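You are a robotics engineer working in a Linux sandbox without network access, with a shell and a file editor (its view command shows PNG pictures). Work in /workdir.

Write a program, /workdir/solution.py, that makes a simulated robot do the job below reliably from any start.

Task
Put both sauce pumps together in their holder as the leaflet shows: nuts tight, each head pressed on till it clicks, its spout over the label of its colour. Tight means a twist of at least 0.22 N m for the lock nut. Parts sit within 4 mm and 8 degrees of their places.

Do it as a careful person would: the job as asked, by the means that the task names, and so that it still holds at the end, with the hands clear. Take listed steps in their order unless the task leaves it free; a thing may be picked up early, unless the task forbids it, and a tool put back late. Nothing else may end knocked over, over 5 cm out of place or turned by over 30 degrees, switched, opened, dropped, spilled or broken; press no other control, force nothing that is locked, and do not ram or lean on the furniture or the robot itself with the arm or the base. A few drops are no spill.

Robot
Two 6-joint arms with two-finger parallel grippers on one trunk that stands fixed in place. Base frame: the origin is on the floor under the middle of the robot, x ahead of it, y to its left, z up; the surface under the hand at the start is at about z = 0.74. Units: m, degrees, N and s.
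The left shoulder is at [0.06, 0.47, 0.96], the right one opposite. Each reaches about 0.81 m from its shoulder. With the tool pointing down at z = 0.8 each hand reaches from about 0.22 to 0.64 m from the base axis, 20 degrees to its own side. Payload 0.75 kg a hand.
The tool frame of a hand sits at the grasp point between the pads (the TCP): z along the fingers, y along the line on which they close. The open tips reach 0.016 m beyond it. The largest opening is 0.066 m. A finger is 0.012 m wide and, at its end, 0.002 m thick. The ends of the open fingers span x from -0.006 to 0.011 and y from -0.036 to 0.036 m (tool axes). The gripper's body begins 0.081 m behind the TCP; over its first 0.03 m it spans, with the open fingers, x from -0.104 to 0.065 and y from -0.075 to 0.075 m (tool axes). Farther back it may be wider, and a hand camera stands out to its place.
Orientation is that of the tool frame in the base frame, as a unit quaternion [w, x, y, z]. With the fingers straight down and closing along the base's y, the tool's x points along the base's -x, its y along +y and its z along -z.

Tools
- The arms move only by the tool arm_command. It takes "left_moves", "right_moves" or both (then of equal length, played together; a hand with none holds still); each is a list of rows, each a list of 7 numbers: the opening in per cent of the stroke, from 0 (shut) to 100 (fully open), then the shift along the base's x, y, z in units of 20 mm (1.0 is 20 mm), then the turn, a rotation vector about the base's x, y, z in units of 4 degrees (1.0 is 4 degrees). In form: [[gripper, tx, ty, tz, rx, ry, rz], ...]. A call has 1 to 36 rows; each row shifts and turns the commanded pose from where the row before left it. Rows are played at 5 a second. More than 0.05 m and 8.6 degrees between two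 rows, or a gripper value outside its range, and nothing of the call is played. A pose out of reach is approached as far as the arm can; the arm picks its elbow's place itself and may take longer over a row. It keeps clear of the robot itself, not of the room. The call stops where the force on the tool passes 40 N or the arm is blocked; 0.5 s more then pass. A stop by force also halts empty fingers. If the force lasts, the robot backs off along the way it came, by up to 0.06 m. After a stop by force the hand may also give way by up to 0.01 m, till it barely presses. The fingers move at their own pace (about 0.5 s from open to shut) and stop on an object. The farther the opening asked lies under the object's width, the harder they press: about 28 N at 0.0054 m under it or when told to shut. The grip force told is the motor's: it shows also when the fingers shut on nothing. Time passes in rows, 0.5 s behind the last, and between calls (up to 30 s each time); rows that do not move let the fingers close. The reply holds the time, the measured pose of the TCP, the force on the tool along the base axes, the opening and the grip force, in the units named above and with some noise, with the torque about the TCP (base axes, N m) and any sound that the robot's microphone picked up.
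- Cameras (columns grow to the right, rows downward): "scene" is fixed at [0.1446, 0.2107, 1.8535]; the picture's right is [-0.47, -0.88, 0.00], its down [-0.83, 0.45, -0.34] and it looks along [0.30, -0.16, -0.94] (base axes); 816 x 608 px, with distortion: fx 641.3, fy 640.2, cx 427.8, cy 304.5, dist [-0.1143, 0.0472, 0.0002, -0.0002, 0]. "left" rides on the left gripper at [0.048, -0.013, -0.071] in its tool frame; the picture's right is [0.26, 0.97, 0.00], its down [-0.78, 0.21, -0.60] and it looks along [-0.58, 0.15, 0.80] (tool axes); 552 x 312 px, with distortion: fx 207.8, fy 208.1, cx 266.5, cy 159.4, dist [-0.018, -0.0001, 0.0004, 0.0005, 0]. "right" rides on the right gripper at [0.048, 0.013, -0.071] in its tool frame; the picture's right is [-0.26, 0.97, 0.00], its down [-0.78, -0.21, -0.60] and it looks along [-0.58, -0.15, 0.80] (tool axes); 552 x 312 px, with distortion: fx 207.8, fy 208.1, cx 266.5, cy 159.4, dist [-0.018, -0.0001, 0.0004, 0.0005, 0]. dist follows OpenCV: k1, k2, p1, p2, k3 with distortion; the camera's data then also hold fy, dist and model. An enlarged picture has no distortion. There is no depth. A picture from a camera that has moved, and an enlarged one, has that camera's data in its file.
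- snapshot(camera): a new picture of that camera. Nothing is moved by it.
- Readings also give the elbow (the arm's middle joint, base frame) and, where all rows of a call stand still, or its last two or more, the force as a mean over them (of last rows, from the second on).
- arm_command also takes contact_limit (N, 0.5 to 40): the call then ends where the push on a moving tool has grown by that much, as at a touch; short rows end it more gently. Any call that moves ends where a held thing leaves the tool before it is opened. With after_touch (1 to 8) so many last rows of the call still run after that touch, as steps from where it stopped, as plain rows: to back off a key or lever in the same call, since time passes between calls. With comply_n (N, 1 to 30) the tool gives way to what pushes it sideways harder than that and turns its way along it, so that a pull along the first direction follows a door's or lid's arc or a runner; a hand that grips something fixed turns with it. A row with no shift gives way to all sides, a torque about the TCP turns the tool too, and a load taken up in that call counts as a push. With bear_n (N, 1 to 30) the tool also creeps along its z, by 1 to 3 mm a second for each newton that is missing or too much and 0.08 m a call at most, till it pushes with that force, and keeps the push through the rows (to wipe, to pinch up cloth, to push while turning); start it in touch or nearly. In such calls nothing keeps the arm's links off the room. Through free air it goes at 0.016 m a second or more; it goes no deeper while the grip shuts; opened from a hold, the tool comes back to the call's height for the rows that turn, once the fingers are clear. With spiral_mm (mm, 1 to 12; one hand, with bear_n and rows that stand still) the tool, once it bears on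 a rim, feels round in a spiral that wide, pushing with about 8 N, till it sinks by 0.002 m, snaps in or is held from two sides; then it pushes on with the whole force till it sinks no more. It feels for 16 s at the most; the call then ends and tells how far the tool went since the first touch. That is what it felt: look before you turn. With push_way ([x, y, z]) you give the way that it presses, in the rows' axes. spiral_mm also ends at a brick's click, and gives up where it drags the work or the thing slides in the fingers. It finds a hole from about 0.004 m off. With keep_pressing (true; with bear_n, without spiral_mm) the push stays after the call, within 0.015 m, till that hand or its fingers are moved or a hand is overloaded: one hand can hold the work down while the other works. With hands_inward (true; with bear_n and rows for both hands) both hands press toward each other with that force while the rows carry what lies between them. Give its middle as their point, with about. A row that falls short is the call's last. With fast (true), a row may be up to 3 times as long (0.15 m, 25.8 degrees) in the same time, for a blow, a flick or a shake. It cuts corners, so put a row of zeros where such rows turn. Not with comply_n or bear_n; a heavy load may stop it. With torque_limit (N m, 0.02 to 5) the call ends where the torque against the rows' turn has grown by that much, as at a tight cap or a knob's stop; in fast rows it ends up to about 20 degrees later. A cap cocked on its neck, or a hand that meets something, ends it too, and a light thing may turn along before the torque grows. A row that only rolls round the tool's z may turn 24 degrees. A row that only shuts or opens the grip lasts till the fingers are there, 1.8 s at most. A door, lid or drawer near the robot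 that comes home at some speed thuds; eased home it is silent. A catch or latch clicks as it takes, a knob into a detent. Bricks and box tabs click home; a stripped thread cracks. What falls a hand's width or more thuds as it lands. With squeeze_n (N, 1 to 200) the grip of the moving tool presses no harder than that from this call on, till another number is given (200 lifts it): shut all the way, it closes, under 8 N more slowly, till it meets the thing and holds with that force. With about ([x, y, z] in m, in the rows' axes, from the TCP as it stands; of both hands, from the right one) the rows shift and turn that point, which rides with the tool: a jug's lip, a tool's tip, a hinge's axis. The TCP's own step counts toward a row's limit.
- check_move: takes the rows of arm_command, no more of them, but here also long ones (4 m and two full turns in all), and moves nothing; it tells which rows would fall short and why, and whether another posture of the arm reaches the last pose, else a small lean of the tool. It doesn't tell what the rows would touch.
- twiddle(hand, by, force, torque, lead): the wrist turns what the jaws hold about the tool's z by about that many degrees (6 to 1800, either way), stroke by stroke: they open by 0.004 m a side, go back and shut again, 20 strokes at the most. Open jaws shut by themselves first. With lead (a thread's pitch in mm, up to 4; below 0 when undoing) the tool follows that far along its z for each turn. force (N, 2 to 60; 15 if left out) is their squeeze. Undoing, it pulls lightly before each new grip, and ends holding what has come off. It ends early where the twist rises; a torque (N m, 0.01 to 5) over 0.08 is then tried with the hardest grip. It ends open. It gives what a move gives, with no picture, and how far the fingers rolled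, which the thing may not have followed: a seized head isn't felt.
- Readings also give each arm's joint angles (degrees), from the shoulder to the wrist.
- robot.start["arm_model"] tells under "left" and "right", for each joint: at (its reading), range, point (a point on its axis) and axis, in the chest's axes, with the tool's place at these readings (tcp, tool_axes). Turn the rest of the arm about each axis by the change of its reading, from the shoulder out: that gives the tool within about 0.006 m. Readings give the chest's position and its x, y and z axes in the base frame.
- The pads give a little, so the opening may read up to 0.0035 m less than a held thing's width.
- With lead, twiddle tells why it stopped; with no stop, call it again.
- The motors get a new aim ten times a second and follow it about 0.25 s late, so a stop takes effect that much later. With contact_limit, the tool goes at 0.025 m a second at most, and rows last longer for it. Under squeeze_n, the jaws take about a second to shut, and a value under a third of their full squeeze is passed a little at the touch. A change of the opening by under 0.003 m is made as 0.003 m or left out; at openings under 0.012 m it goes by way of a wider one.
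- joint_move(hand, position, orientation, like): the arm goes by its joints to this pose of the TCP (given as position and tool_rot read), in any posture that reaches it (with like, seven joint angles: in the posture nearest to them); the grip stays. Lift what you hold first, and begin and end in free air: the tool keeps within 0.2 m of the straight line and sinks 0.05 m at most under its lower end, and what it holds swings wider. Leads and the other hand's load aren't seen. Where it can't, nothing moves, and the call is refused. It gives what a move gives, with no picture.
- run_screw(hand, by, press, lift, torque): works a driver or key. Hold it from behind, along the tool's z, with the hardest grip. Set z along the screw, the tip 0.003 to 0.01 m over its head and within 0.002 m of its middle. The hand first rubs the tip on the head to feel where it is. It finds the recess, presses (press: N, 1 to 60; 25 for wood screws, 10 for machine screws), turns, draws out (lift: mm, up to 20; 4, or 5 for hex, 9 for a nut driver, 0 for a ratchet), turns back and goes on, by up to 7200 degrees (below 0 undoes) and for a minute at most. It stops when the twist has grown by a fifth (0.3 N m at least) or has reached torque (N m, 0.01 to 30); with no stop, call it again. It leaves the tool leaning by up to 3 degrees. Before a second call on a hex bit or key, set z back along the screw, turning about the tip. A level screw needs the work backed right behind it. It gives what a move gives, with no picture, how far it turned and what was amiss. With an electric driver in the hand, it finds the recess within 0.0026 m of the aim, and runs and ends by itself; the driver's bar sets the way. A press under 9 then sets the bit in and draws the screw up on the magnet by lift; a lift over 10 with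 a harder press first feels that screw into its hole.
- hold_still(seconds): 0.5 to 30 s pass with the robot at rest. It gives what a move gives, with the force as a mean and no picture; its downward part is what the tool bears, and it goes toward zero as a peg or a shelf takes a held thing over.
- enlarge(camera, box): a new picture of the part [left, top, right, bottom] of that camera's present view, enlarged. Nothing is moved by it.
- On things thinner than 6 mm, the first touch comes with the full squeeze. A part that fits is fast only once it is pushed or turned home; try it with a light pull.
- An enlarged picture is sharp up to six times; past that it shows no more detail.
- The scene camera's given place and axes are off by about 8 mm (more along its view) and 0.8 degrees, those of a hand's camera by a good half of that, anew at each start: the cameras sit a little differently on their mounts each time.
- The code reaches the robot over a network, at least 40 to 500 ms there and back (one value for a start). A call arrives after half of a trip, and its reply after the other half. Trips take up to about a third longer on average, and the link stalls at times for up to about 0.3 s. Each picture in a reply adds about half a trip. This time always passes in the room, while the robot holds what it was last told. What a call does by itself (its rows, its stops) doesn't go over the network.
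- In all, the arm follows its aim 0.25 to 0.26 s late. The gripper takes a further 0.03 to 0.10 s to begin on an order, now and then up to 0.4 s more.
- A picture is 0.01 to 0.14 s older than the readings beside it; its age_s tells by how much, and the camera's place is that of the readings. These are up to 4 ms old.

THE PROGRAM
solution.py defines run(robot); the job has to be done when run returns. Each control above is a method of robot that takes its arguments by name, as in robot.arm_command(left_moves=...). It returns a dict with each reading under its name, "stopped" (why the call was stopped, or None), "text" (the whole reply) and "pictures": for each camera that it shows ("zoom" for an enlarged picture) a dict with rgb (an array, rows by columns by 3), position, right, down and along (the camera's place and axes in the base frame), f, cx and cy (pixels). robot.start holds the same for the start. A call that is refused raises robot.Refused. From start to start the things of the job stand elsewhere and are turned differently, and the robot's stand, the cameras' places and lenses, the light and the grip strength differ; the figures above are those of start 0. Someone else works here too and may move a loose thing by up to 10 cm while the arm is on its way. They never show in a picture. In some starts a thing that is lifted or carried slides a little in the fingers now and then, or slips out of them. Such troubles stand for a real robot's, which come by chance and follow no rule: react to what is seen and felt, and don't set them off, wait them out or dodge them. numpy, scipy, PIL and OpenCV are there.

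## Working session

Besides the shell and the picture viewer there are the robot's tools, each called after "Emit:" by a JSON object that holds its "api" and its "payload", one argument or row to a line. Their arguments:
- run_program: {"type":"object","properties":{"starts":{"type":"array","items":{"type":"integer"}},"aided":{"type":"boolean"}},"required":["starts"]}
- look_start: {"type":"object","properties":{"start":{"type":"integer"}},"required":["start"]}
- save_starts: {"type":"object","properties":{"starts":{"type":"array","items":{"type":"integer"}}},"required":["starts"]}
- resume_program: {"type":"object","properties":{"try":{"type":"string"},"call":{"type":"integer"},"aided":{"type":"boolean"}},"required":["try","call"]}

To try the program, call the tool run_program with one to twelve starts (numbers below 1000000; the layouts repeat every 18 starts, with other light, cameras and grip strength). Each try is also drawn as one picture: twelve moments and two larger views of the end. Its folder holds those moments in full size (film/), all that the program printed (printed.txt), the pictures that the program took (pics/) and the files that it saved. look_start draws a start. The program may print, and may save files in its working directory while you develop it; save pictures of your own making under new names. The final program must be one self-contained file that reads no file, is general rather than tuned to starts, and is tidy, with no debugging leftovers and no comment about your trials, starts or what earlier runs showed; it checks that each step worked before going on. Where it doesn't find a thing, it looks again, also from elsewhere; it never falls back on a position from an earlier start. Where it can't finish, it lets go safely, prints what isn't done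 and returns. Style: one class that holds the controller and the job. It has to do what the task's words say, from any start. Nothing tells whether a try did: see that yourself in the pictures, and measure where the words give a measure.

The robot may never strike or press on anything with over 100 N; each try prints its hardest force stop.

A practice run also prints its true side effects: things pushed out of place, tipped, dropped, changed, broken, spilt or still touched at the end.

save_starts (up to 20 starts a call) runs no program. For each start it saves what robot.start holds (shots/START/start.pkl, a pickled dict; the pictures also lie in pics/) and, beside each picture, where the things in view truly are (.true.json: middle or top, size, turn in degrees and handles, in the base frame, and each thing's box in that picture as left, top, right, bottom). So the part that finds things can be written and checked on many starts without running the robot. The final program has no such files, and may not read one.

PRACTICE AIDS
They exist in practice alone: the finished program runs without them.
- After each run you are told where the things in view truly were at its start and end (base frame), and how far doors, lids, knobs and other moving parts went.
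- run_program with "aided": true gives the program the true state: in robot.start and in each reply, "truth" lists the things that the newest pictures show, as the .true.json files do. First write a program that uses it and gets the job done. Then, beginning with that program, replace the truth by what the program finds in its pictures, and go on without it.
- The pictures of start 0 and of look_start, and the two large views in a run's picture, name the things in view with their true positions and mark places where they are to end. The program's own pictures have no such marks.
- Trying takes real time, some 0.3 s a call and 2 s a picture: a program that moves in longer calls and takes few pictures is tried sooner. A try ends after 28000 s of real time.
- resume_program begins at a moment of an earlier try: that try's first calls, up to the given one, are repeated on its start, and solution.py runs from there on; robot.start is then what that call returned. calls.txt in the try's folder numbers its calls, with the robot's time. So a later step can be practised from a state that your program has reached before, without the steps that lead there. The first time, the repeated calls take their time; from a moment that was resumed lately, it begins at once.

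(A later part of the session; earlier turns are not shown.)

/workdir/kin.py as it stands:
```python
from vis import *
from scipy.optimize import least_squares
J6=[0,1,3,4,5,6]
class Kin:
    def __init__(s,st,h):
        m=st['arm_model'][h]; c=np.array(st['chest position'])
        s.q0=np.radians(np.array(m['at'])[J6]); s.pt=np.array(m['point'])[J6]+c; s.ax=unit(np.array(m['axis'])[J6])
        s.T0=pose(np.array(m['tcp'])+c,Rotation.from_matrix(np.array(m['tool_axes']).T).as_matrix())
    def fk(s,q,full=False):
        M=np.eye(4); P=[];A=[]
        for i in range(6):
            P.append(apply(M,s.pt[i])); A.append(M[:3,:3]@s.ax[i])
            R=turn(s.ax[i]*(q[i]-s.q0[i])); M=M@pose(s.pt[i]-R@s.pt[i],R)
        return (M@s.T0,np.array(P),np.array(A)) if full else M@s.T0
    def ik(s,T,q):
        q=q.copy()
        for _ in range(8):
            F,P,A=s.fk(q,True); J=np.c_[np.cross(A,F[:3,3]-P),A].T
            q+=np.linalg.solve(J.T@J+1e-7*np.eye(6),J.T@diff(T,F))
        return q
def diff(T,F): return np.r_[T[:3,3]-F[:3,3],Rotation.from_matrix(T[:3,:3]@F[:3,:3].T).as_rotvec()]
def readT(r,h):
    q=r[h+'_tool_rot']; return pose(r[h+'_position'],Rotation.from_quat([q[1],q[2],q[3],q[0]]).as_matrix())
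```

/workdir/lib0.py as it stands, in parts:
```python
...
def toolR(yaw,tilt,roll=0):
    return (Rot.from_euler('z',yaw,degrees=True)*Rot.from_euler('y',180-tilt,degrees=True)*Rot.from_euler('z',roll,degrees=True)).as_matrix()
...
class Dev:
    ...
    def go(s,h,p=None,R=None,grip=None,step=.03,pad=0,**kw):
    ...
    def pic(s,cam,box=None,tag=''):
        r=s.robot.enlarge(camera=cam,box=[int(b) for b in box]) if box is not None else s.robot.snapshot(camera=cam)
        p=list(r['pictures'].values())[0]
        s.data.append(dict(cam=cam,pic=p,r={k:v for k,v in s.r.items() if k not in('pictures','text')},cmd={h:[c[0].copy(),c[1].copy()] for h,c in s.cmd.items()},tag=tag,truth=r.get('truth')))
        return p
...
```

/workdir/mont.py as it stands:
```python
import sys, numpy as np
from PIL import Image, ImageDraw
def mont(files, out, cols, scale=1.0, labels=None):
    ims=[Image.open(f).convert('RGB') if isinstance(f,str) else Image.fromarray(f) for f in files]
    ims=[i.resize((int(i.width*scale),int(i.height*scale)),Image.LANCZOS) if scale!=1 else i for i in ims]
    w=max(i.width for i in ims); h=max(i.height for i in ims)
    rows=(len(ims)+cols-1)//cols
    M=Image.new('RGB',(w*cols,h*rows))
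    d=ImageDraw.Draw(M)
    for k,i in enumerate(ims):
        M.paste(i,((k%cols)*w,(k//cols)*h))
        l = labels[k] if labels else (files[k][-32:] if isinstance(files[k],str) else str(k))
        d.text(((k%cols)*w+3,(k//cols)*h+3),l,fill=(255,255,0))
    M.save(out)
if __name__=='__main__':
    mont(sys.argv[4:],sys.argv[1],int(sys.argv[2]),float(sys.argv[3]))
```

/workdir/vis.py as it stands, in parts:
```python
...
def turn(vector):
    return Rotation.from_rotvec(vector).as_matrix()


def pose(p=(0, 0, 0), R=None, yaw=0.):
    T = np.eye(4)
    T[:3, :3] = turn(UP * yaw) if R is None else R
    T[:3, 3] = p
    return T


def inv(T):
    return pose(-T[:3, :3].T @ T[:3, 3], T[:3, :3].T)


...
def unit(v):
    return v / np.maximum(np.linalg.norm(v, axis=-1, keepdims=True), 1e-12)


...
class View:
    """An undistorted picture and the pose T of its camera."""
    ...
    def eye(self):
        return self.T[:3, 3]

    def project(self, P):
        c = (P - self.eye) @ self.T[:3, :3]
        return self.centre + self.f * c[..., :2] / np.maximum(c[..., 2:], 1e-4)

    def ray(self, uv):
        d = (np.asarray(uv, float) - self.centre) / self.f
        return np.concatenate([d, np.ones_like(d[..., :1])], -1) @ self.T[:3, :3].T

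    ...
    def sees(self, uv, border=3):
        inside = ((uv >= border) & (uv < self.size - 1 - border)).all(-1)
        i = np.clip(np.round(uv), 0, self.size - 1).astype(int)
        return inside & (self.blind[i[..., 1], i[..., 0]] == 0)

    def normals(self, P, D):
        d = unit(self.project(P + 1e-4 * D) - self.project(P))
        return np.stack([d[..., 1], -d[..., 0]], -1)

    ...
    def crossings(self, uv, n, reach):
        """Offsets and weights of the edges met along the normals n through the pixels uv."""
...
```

View /workdir/v/a.png

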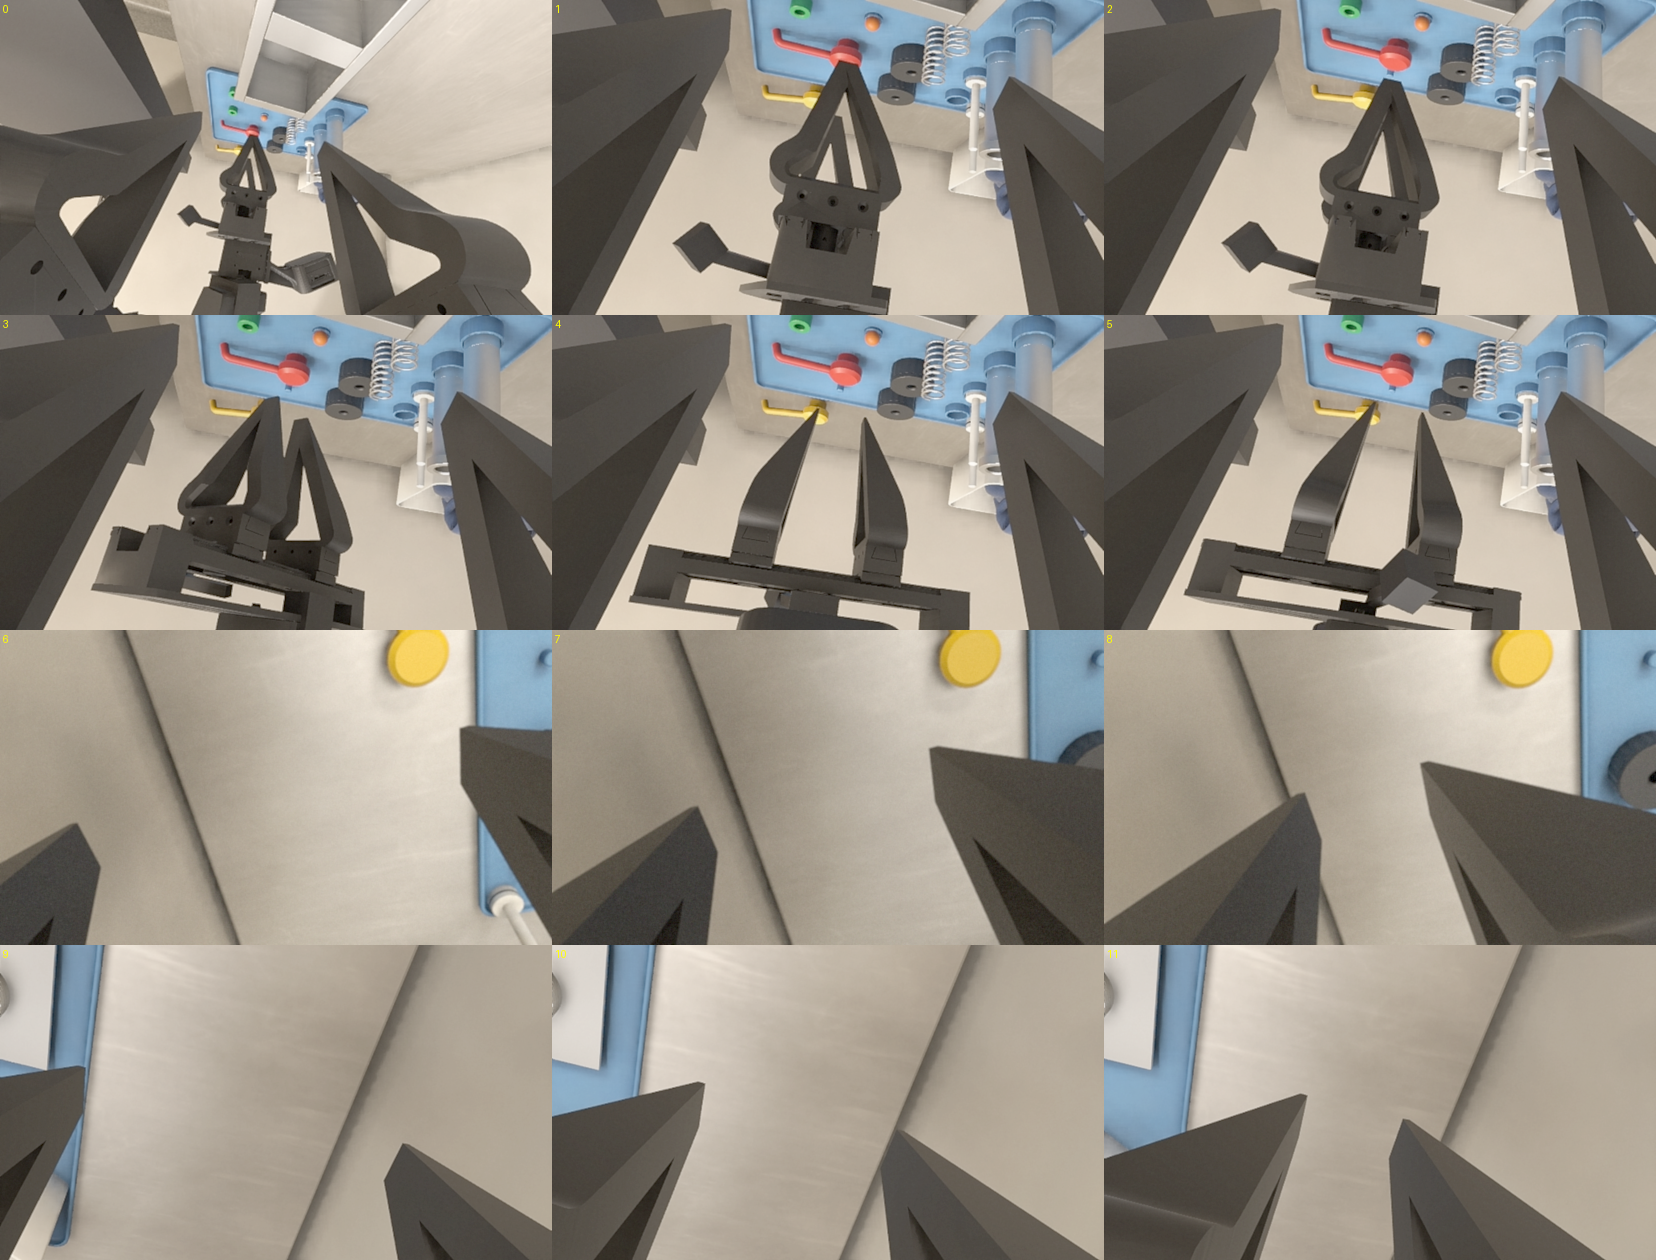

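```bash
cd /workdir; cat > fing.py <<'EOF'
import pickle
from kin import *
from shapes import *
from mont import mont
np.set_printoptions(precision=2,suppress=True,linewidth=200)
MO={('0','right'):([-2.3,-.9,11.0],[.35,-.14,-.05]),('0','left'):([-1.2,-1.7,-7.8],[.07,.56,.29]),('7','right'):([-1.4,3.1,.2],[.02,.07,.02]),('7','left'):([1.2,1.95,0],[.18,.08,.06])}
VS=[]
for s in '07':
    D=pickle.load(open(f'runs/007_start{s}/data.pkl','rb')); st=D[-1]['start']
    for d in D[:-1]:
        if d['tag'].startswith('finger'):
            h=d['cam']; X=inv(readT(st,h))@View(st['pictures'][h]).T
            m=MO[s,h]; v=View(d['pic'],X@pose(np.array(m[0])/1000,turn(np.radians(m[1])))); VS.append((s,h,d['tag'],d['r'][h+'_grip_width'],v))
            if d['tag']=='finger' and len(VS)%10==1: print(s,h,X[:3,3]*1000,X[:3,:3].T.round(4).tolist())
def hit(v,uv,y):
    d=v.ray(uv); return (v.eye+d*(y-v.eye[1])/d[1])*1000
def tri(L):
    A=np.zeros((3,3));b=np.zeros(3)
    for v,uv,off in L:
        d=unit(v.ray(uv)); M=np.eye(3)-np.outer(d,d); A+=M; b+=M@(v.eye-np.array([0,off,0]))
    return np.linalg.solve(A,b)*1000
if __name__=='__main__':
    Z=[x for x in VS if x[2]=='fingerz' and x[0]=='0']
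    R=Z[:3]; L=Z[5:8]
    for name,V,sg,pts in [('R -y near',R,-1,[(77,824-630),(697-552,807-630),(1305-1104,793-630)]),('R -y far',R,-1,[(100,868-630),(717-552,853-630),(1321-1104,841-630)]),
        ('R +y near',R,1,[(460,729-630),(930-552,748-630),(1421-1104,764-630)]),('R +y far',R,1,[(461,785-630),(935-552,801-630),(1430-1104,815-630)]),
        ('L -y near',L,-1,[(85,1067-945),(705-552,1084-945),(1307-1104,1096-945)]),('L +y near',L,1,[(403,1143-945),(897-552,1129-945),(1405-1104,1119-945)]),('L +y far',L,1,[(384,1181-945),(881-552,1167-945),(1389-1104,1157-945)])]:
        print(name,tri([(x[4],p,sg*x[3]/2) for x,p in zip(V,pts)]))
    v=R[0][4]
    for n,p in dict(farEdge=(84,943-630),near=(0,920-630),hollow=(45,903-630)).items(): print(n,hit(v,p,-.033))
    for n,p in dict(farEdge=(551,936-630),near=(551,790-630),hollow=(520,815-630)).items(): print(n,hit(v,p,.033))
    v=R[1][4]
    for n,p in dict(farEdge=(700-552,943-630),near=(575-552,943-630),hollow=(684-552,897-630)).items(): print(n,hit(v,p,-.02))
    print('outer',hit(v,(0,893-630),-.028),hit(v,(0,893-630),-.03),hit(v,(0,893-630),-.026))
EOF
python3 fing.py
```

```text
0 right [ 47.89  12.83 -70.33] [[-0.2574, 0.9663, -0.0006], [-0.7764, -0.2072, -0.5952], [-0.5753, -0.1527, 0.8036]]
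0 left [ 47.41 -12.64 -70.48] [[0.2555, 0.9668, -0.0016], [-0.777, 0.2043, -0.5954], [-0.5754, 0.1533, 0.8034]]
7 right [ 47.84  12.83 -70.32] [[-0.2551, 0.9669, -0.0001], [-0.776, -0.2048, -0.5966], [-0.5769, -0.1522, 0.8025]]
7 left [ 47.59 -13.1  -70.22] [[0.2561, 0.9666, 0.0001], [-0.7749, 0.2054, -0.5977], [-0.5778, 0.153, 0.8017]]
R -y near [ 6.85  0.46 18.15]
R -y far [-3.11  0.23 18.48]
R +y near [ 6.55  0.42 19.22]
R +y far [-3.06  0.14 18.78]
L -y near [ 7.46 -1.93 18.23]
L +y near [ 6.89 -1.44 19.29]
L +y far [-1.94 -2.24 17.47]
farEdge [ -6.77 -33.     1.88]
near [  9.74 -33.   -10.93]
hollow [  4.5  -33.    -1.13]
farEdge [ -7.1   33.   -14.65]
near [ 11.41  33.   -11.77]
hollow [ 4.28 33.   -4.67]
farEdge [ -4.97 -20.    -3.54]
near [ 16.47 -20.   -25.7 ]
hollow [  2.33 -20.    -1.28]
outer [ 15.58 -28.   -14.29] [ 14.11 -30.   -11.77] [ 17.05 -26.   -16.8 ]
```

```bash
cd /workdir; cat > fing2.py <<'EOF'
from fing import *
import copy
names='zt xa xb sa sb t0 oy ox e'.split()
x0=np.r_[18.3,6.9,-2.9,.16,.2,1.2,.25,.3,0, np.zeros(24)]
def finger_pts(p,w,sg):
    zt,xa,xb,sa,sb,t0,oy,ox,e=p
    L=[];y=w*500+e
    s=np.linspace(2,40,20)
    L.append((np.c_[xa+sa*s,y+0*s,zt-s],[sa,0,-1],'near'))
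    L.append((np.c_[xb-sb*s,y+0*s,zt-s],[-sb,0,-1],'far'))
    L.append((np.c_[xa+ox*s,y+t0+oy*s,zt-s],[ox,oy,-1],'outer'))
    s=np.linspace(.12,.88,8)
    L.append((np.c_[xa+(xb-xa)*s,y+0*s,zt+0*s],[1,0,0],'tip'))
    P=np.concatenate([l[0] for l in L])*[1,sg,1]/1000; D=np.concatenate([np.tile(unit(np.array(l[1],float)),(len(l[0]),1)) for l in L])*[1,sg,1]
    return P,D,np.concatenate([[l[2]]*len(l[0]) for l in L])
keys=list(MO)
def cam(x,s,h,v):
    k=keys.index((s,h)); m=x[9+6*k:15+6*k]; u=copy.copy(v); u.T=pose(v.eye+m[:3]/1000,turn(np.radians(m[3:]))@v.T[:3,:3]); return u
x=x0.copy()
use=[q for q in VS if q[3]>.035]
# start each hand from its tip corner
for it,width in enumerate([10,8,6,4,3,2,1.5,1,1,.7]):
    C=[]
    for s,h,tag,w,v in use:
        u=cam(x,s,h,v); sc=v.f/480
        for sg in (-1,1):
            P,D,N=finger_pts(x[:9],w,sg); uv=u.project(P); n=u.normals(P,D); wd=max(.7,width*sc)
            off,wt=u.crossings(uv,n,np.ceil(2.5*wd+1)); wt=wt**3*np.exp(-.5*(off/wd/1.5)**2); k=wt.argmax(1); i=np.arange(len(k))
            ok=(wt.max(1)>.05)&u.sees(uv)&((N!='near')|(it>5))
            C.append((s,h,w,v,sg,uv+n*off[i,k][:,None],n,ok,N,wd))
    def res(x,show=False):
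        r=[]
        for s,h,w,v,sg,t,n,ok,N,wd in C:
            r.append((((cam(x,s,h,v).project(finger_pts(x[:9],w,sg)[0])-t)*n).sum(1)/wd)[ok])
        m=x[9:].reshape(4,6)
        return np.concatenate(r+[(m[:,:3]/.5).ravel(),(m[:,3:]/.05).ravel(),[x[8]/1]])
    x=least_squares(res,x,loss='soft_l1',f_scale=.5).x
    print(it,dict(zip(names,x[:9].round(3).tolist())),np.median(abs(res(x))))
print(x[9:].reshape(4,6))
ims=[]
for s,h,tag,w,v in [use[i] for i in (1,3,7,0,13,19)]:
    u=cam(x,s,h,v); im=(255*(v.rgb/255.)**.6).astype('u1')
    for sg in (-1,1):
        for a,b in u.project(finger_pts(x[:9],w,sg)[0]): cv2.circle(im,(int(a*16),int(b*16)),16,(255,0,0),-1,cv2.LINE_AA,4)
    ims.append(im)
mont(ims,'v/a.png',3)
EOF
python3 fing2.py | tail -8
```

```text
6 {'zt': 21.434, 'xa': 6.639, 'xb': -4.262, 'sa': -47450.978, 'sb': 0.156, 't0': -0.241, 'oy': 0.365, 'ox': 0.22, 'e': 0.96} 0.33414086291244716
7 {'zt': 21.236, 'xa': 6.669, 'xb': -4.208, 'sa': -94901.962, 'sb': 0.154, 't0': -0.019, 'oy': 0.36, 'ox': 0.221, 'e': 0.886} 0.37764082897254225
8 {'zt': 21.189, 'xa': 6.691, 'xb': -4.172, 'sa': -189803.928, 'sb': 0.154, 't0': 0.035, 'oy': 0.36, 'ox': 0.22, 'e': 0.869} 0.3787646277700753
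9 {'zt': 21.068, 'xa': 6.62, 'xb': -4.241, 'sa': -2277647.148, 'sb': 0.152, 't0': 0.136, 'oy': 0.356, 'ox': 0.223, 'e': 0.85} 0.40863900320861624
[[ 0.71 -0.97 -0.16 -0.6  -0.2  -0.08]
 [ 0.17  5.55 -0.69  1.8   0.04  0.68]
 [-0.15 -0.78  0.14 -1.31 -0.17  0.04]
 [-1.2   1.78  4.66  1.11  0.18  0.38]]
```

View /workdir/v/a.png

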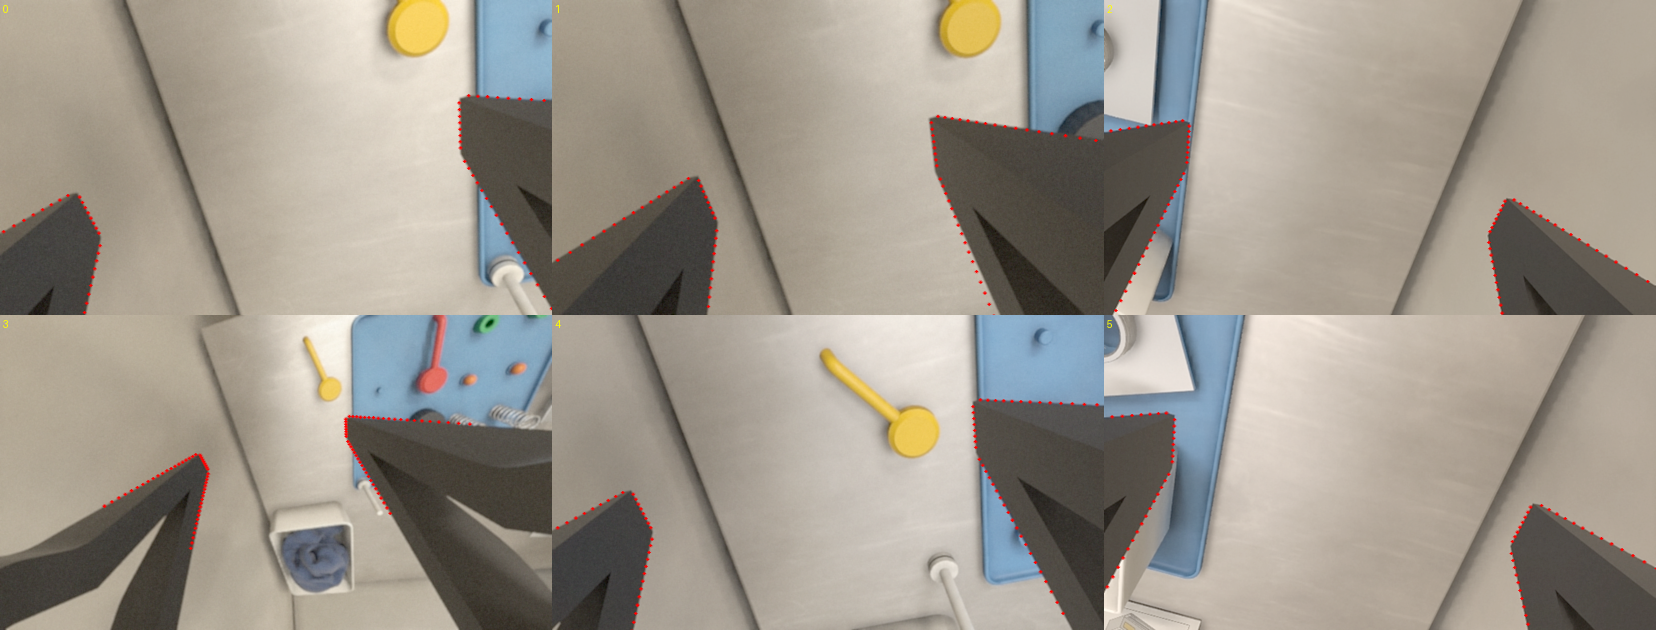

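```bash
cd /workdir; python3 - <<'EOF'
s=open('fing2.py').read()
s=s.replace("L.append((np.c_[xa+sa*s,y+0*s,zt-s],[sa,0,-1],'near'))","").replace("L.append((np.c_[xb-sb*s,y+0*s,zt-s],[-sb,0,-1],'far'))","L.append((np.c_[xb-sb*s,y+sa*s,zt-s],[-sb,sa,-1],'far'))")
s=s.replace("x0=np.r_[18.3,6.9,-2.9,.16,.2,1.2,.25,.3,0,","x0=np.r_[18.3,6.9,-2.9,.04,.25,1.2,.36,.25,0,")
s=s.replace("(m[:,:3]/.5).ravel(),(m[:,3:]/.05).ravel(),[x[8]/1]]","(m[:,:3]/.3).ravel(),(m[:,3:]/.03).ravel(),[x[8]/1]]")
open('fing2.py','w').write(s)
EOF
python3 fing2.py | tail -6
```

```text
8 {'zt': 18.345, 'xa': 7.29, 'xb': -2.451, 'sa': 0.098, 'sb': 0.36, 't0': 2.482, 'oy': 0.434, 'ox': 0.194, 'e': -0.031} 0.23063827752766577
9 {'zt': 18.344, 'xa': 7.359, 'xb': -2.44, 'sa': 0.097, 'sb': 0.358, 't0': 2.374, 'oy': 0.437, 'ox': 0.193, 'e': -0.034} 0.26049157810432866
[[ 0.83 -0.16 -0.55 -0.   -0.02  0.  ]
 [ 0.33  2.3  -0.18  0.2  -0.02  0.  ]
 [-0.31  1.67  0.16  0.01  0.01  0.5 ]
 [-1.22 -0.17  4.56 -0.01  0.33  0.01]]
```

View /workdir/v/a.png

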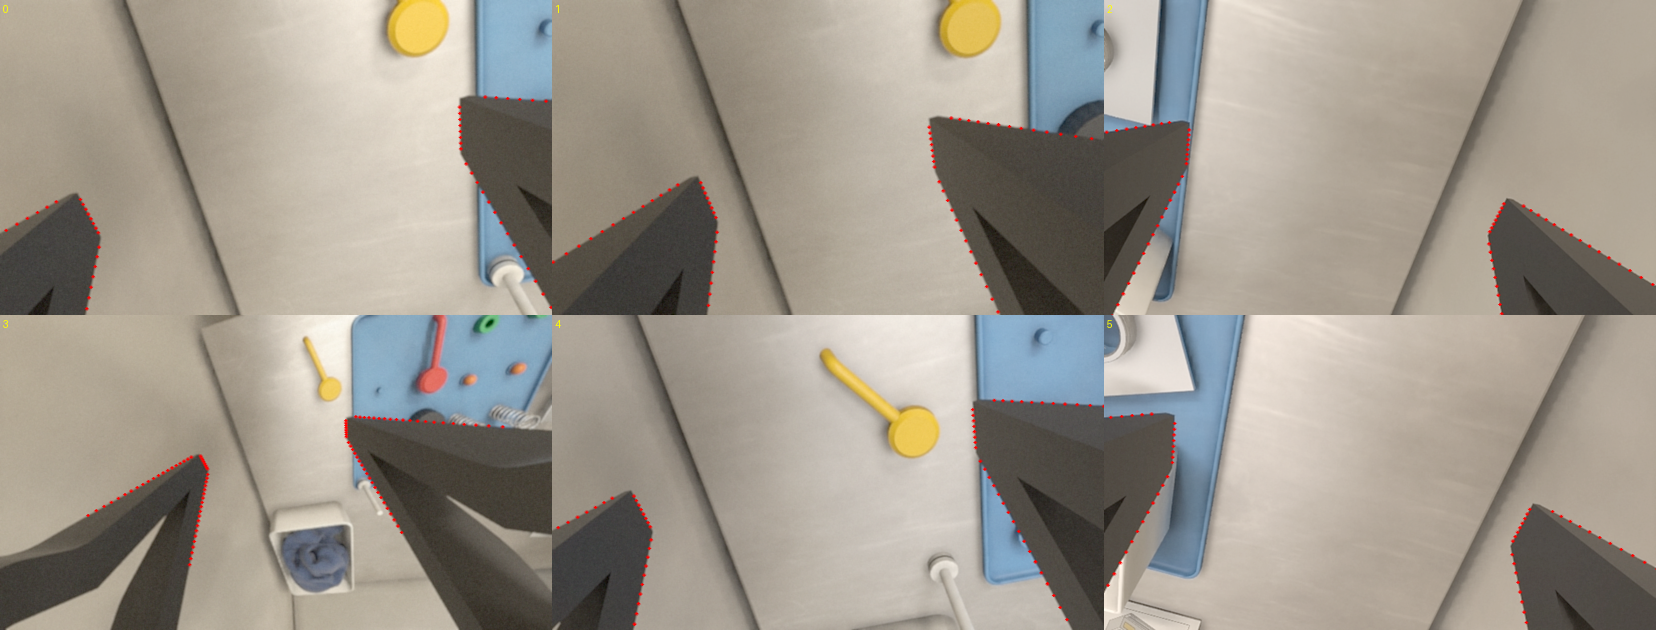

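```bash
cd /workdir
cat > job.py <<'EOF'
def run(robot):
    d=Dev(robot)
    d.go('right',[.3,-.45,1.05],toolR(0,0))
    h='left'
    d.go(h,[.40,.075,.93],toolR(-5,0),grip=0,pad=2)
    d.go(h,[.40,.075,.81],pad=2,step=.01)
    for i in range(14):
        d.go(h,d.cmd[h][0]+[-.01,0,0],step=.005)
        if np.linalg.norm(d.r['left_force'])>25: break
    d.pic('scene')
    d.go(h,d.cmd[h][0]+[.03,0,0],step=.01); d.go(h,d.cmd[h][0]+[0,0,.15],step=.01)
    d.pic('scene')
EOF
cat lib0.py job.py > solution.py
```

```text
(no output)
```

Emit:
{"api": "run_program", "payload": {
  "starts": [0],
  "aided": true
}}

```text
start 0: the program ran to its end; ended at 35 s after 21 calls; force stops 0; side effects: none; picture: runs/009_start0/film.png
truly, at the start (base frame, m): sauce pump holder middle [0.422, 0.013, 0.787], turned 85.0 degrees; square sauce jar middle [0.562, 0.402, 0.8], turned 143.0 degrees; jar cover middle [0.388, 0.397, 0.76], turned -92.0 degrees; pump barrel middle [0.535, -0.191, 0.808], turned -90.0 degrees; pump plunger middle [0.535, -0.326, 0.795], turned -90.0 degrees; return spring middle [0.46, -0.191, 0.775], turned -90.0 degrees; valve ball middle [0.39, -0.191, 0.753], turned -90.0 degrees; portion collar middle [0.315, -0.191, 0.752], turned -90.0 degrees; square sauce jar middle [0.533, 0.255, 0.8], turned -92.0 degrees; jar cover middle [0.368, 0.261, 0.76], turned 179.0 degrees; pump barrel middle [0.535, -0.256, 0.808], turned -90.0 degrees; pump plunger middle [0.572, -0.416, 0.795], turned -75.0 degrees; return spring middle [0.46, -0.256, 0.775], turned -90.0 degrees; valve ball middle [0.39, -0.256, 0.753], turned -90.0 degrees; portion collar middle [0.315, -0.256, 0.752], turned -90.0 degrees; lock nut middle [0.45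, -0.313, 0.757], turned -90.0 degrees
truly, at the end (base frame, m): sauce pump holder middle [0.374, 0.037, 0.787], turned 103.0 degrees; square sauce jar middle [0.562, 0.402, 0.8], turned 143.0 degrees; jar cover middle [0.388, 0.397, 0.76], turned -92.0 degrees; pump barrel middle [0.535, -0.191, 0.808], turned -90.0 degrees; pump plunger middle [0.535, -0.326, 0.795], turned -90.0 degrees; return spring middle [0.46, -0.191, 0.775], turned -90.0 degrees; valve ball middle [0.39, -0.191, 0.753], turned -90.0 degrees; portion collar middle [0.315, -0.191, 0.752], turned -90.0 degrees; square sauce jar middle [0.533, 0.255, 0.8], turned -92.0 degrees; jar cover middle [0.368, 0.261, 0.76], turned 179.0 degrees; pump barrel middle [0.535, -0.256, 0.808], turned -90.0 degrees; pump plunger middle [0.572, -0.416, 0.795], turned -75.0 degrees; return spring middle [0.46, -0.256, 0.775], turned -90.0 degrees; valve ball middle [0.39, -0.256, 0.753], turned -90.0 degrees; portion collar middle [0.315, -0.256, 0.752], turned -90.0 degrees; lock nut middle [0.45, -0.313, 0.757], turned -90.0 degrees
```

```bash
cd /workdir; R=$(ls -d runs/* | tail -1); cut -c1-100 $R/log.txt
```

```text
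go right [ 0.3  -0.45  1.05] -> [0.3, -0.4489, 1.0528] [2.3, 0.2, 1.8] [4.8, -22.1, 0.0, 113.6, 0.3,
go left [0.4   0.075 0.93 ] -> [0.3977, 0.0775, 0.9307] [-2.5, 2.8, -0.1] [49.2, 35.0, 0.0, 62.8, 0.
go left [0.4   0.075 0.81 ] -> [0.3989, 0.0761, 0.8155] [0.1, -1.5, 1.2] [49.2, 42.2, 0.0, 72.8, 0.3
go left [0.39  0.075 0.81 ] -> [0.3882, 0.0792, 0.805] [2.7, -3.3, -1.3] [49.9, 42.2, 0.0, 75.0, 0.3
go left [0.38  0.075 0.81 ] -> [0.378, 0.0804, 0.7997] [3.6, -3.7, -1.5] [50.7, 41.7, 0.0, 77.1, 0.3
go left [0.37  0.075 0.81 ] -> [0.3758, 0.0836, 0.8014] [8.5, -5.9, -3.5] [50.7, 40.5, 0.0, 79.2, 0.
go left [0.36  0.075 0.81 ] -> [0.3743, 0.0873, 0.8051] [12.7, -7.0, -2.4] [50.7, 39.0, 0.0, 81.2, -
go left [0.35  0.075 0.81 ] -> [0.3721, 0.089, 0.8065] [13.8, -7.1, -1.2] [50.8, 38.2, 0.0, 82.5, -0
go left [0.34  0.075 0.81 ] -> [0.366, 0.0922, 0.809] [15.3, -7.0, -0.7] [51.2, 36.7, 0.0, 84.6, -0.
go left [0.33  0.075 0.81 ] -> [0.3616, 0.0933, 0.8101] [16.4, -6.7, 0.8] [51.5, 35.8, 0.0, 86.1, -0
go left [0.32  0.075 0.81 ] -> [0.3556, 0.0947, 0.8117] [17.5, -5.7, 0.8] [52.1, 34.8, 0.0, 87.6, -0
go left [0.31  0.075 0.81 ] -> [0.3489, 0.0961, 0.813] [18.2, -4.4, 1.8] [52.7, 33.8, 0.0, 89.2, -1.
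go left [0.3   0.075 0.81 ] -> [0.34, 0.0957, 0.8144] [17.0, -2.7, 2.9] [53.6, 32.7, 0.0, 90.9, -1.1
go left [0.29  0.075 0.81 ] -> [0.3327, 0.0966, 0.8158] [17.8, -1.7, 3.8] [54.3, 31.8, 0.0, 92.2, -1
go left [0.28  0.075 0.81 ] -> [0.3256, 0.0968, 0.817] [18.4, -2.1, 5.4] [55.0, 30.9, 0.0, 93.7, -1.
go left [0.27  0.075 0.81 ] -> [0.3179, 0.0975, 0.8184] [17.6, 0.9, 5.8] [55.9, 29.9, 0.0, 95.2, -1.
go left [0.26  0.075 0.81 ] -> [0.3096, 0.0975, 0.8188] [18.4, -0.1, 6.9] [56.8, 29.1, 0.0, 96.5, -1
go left [0.29  0.075 0.81 ] -> [0.3118, 0.0904, 0.8172] [5.8, 7.9, 6.1] [56.8, 30.9, 0.0, 93.7, -0.9
go left [0.29  0.075 0.96 ] -> [0.2914, 0.0777, 0.9508] [0.2, -1.3, -2.0] [59.5, 21.8, 0.0, 80.9, -0
```

```bash
cd /workdir
cat > fr1.py <<'EOF'
import pickle
from kin import *
np.set_printoptions(precision=2,suppress=True,linewidth=200)
for s in '07':
    D=pickle.load(open(f'runs/007_start{s}/data.pkl','rb')); st=D[-1]['start']
    for h in ('right','left'):
        K=Kin(st,h); E=[];TAU=[];Q=[];prev=None;DQ=[]
        for d in D[:-1]:
            if d['cam']!=h or d['tag'] not in('pose','again'): continue
            r=d['r']; q=np.radians(np.array(r[h+'_joint angles'])[J6]); q=K.ik(readT(r,h),q)
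            qc=K.ik(pose(d['cmd'][h][0],d['cmd'][h][1]),q)
            F,P,A=K.fk(q,True); J=np.c_[np.cross(A,F[:3,3]-P),A]
            E.append(np.degrees(qc-q)); TAU.append(J@np.r_[r[h+'_force'],r[h+'_wrist_torque']]); Q.append(q)
        E=np.array(E);TAU=np.array(TAU);Q=np.array(Q)
        print(s,h)
        for j in range(6):
            A=np.c_[E[:,j],np.ones(len(E))]; c=np.linalg.lstsq(A,-TAU[:,j],rcond=None)[0]
            print('  j',j+1,'K Nm/deg %.3f'%c[0],'zero at %.2f'%(-c[1]/c[0]),'res %.3f'%np.std(A@c+TAU[:,j]),'e pct',np.percentile(E[:,j],[0,10,25,50,75,90,100]))
EOF
python3 fr1.py
```

```text
0 right
  j 1 K Nm/deg 0.221 zero at 0.69 res 0.254 e pct [0.11 0.2  0.34 0.46 0.55 0.72 1.37]
  j 2 K Nm/deg -0.287 zero at -0.83 res 0.371 e pct [-2.15 -1.46 -0.84 -0.33  0.2   0.46  1.06]
  j 3 K Nm/deg 1.147 zero at 0.13 res 1.070 e pct [-1.7  -0.67 -0.44  0.06  0.46  0.82  1.38]
  j 4 K Nm/deg -0.022 zero at -1.24 res 0.096 e pct [-1.96 -1.12 -1.   -0.8  -0.47 -0.29  0.07]
  j 5 K Nm/deg -0.432 zero at -0.69 res 0.862 e pct [-1.45 -1.12 -0.84 -0.45 -0.13  0.04  1.  ]
  j 6 K Nm/deg 0.009 zero at 0.21 res 0.024 e pct [-0.23  0.04  0.16  0.45  0.64  1.01  2.39]
0 left
  j 1 K Nm/deg 0.178 zero at -0.01 res 0.243 e pct [-0.38 -0.1   0.06  0.21  0.35  0.49  0.71]
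  j 2 K Nm/deg -0.010 zero at -19.35 res 0.286 e pct [-1.71 -1.25 -0.98 -0.53  0.34  0.72  0.96]
  j 3 K Nm/deg 0.523 zero at 0.19 res 1.014 e pct [-1.17 -0.58 -0.27  0.33  0.75  1.23  2.12]
  j 4 K Nm/deg -0.020 zero at 0.07 res 0.106 e pct [-2.08 -1.62 -1.37 -0.92 -0.64 -0.34 -0.23]
  j 5 K Nm/deg -0.071 zero at 0.75 res 0.743 e pct [-2.22 -1.51 -1.21 -0.47  0.06  0.32  0.76]
  j 6 K Nm/deg -0.002 zero at 1.44 res 0.023 e pct [-0.48 -0.11  0.23  0.4   0.74  1.51  2.34]
7 right
  j 1 K Nm/deg 0.086 zero at 0.84 res 0.208 e pct [-0.11  0.15  0.3   0.4   0.53  0.7   1.17]
  j 2 K Nm/deg -0.250 zero at -0.92 res 0.337 e pct [-2.15 -1.43 -0.64 -0.15  0.31  0.68  1.08]
  j 3 K Nm/deg 0.748 zero at -0.01 res 1.069 e pct [-1.96 -1.28 -0.89 -0.29  0.28  0.68  1.95]
  j 4 K Nm/deg 0.011 zero at 0.40 res 0.095 e pct [-2.94 -1.06 -0.86 -0.68 -0.41 -0.3   0.25]
  j 5 K Nm/deg -0.227 zero at -0.84 res 0.836 e pct [-1.83 -1.21 -0.71 -0.35  0.09  0.38  0.82]
  j 6 K Nm/deg -0.003 zero at 0.44 res 0.024 e pct [-0.21  0.03  0.16  0.35  0.55  0.87  3.61]
7 left
  j 1 K Nm/deg 0.197 zero at 0.12 res 0.228 e pct [-0.27 -0.07  0.02  0.17  0.37  0.52  0.8 ]
  j 2 K Nm/deg -0.121 zero at -1.83 res 0.343 e pct [-1.19 -0.88 -0.59 -0.19  0.75  1.1   1.45]
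  j 3 K Nm/deg 0.618 zero at -0.06 res 1.109 e pct [-1.89 -1.21 -0.66  0.18  0.7   0.85  1.4 ]
  j 4 K Nm/deg 0.002 zero at -4.60 res 0.107 e pct [-2.33 -1.8  -1.46 -1.03 -0.75 -0.35 -0.16]
  j 5 K Nm/deg -0.065 zero at 0.56 res 0.793 e pct [-2.82 -1.51 -1.41 -0.5   0.21  0.38  0.9 ]
  j 6 K Nm/deg -0.000 zero at -0.94 res 0.025 e pct [-0.41 -0.08  0.15  0.45  1.15  1.6   2.54]
```

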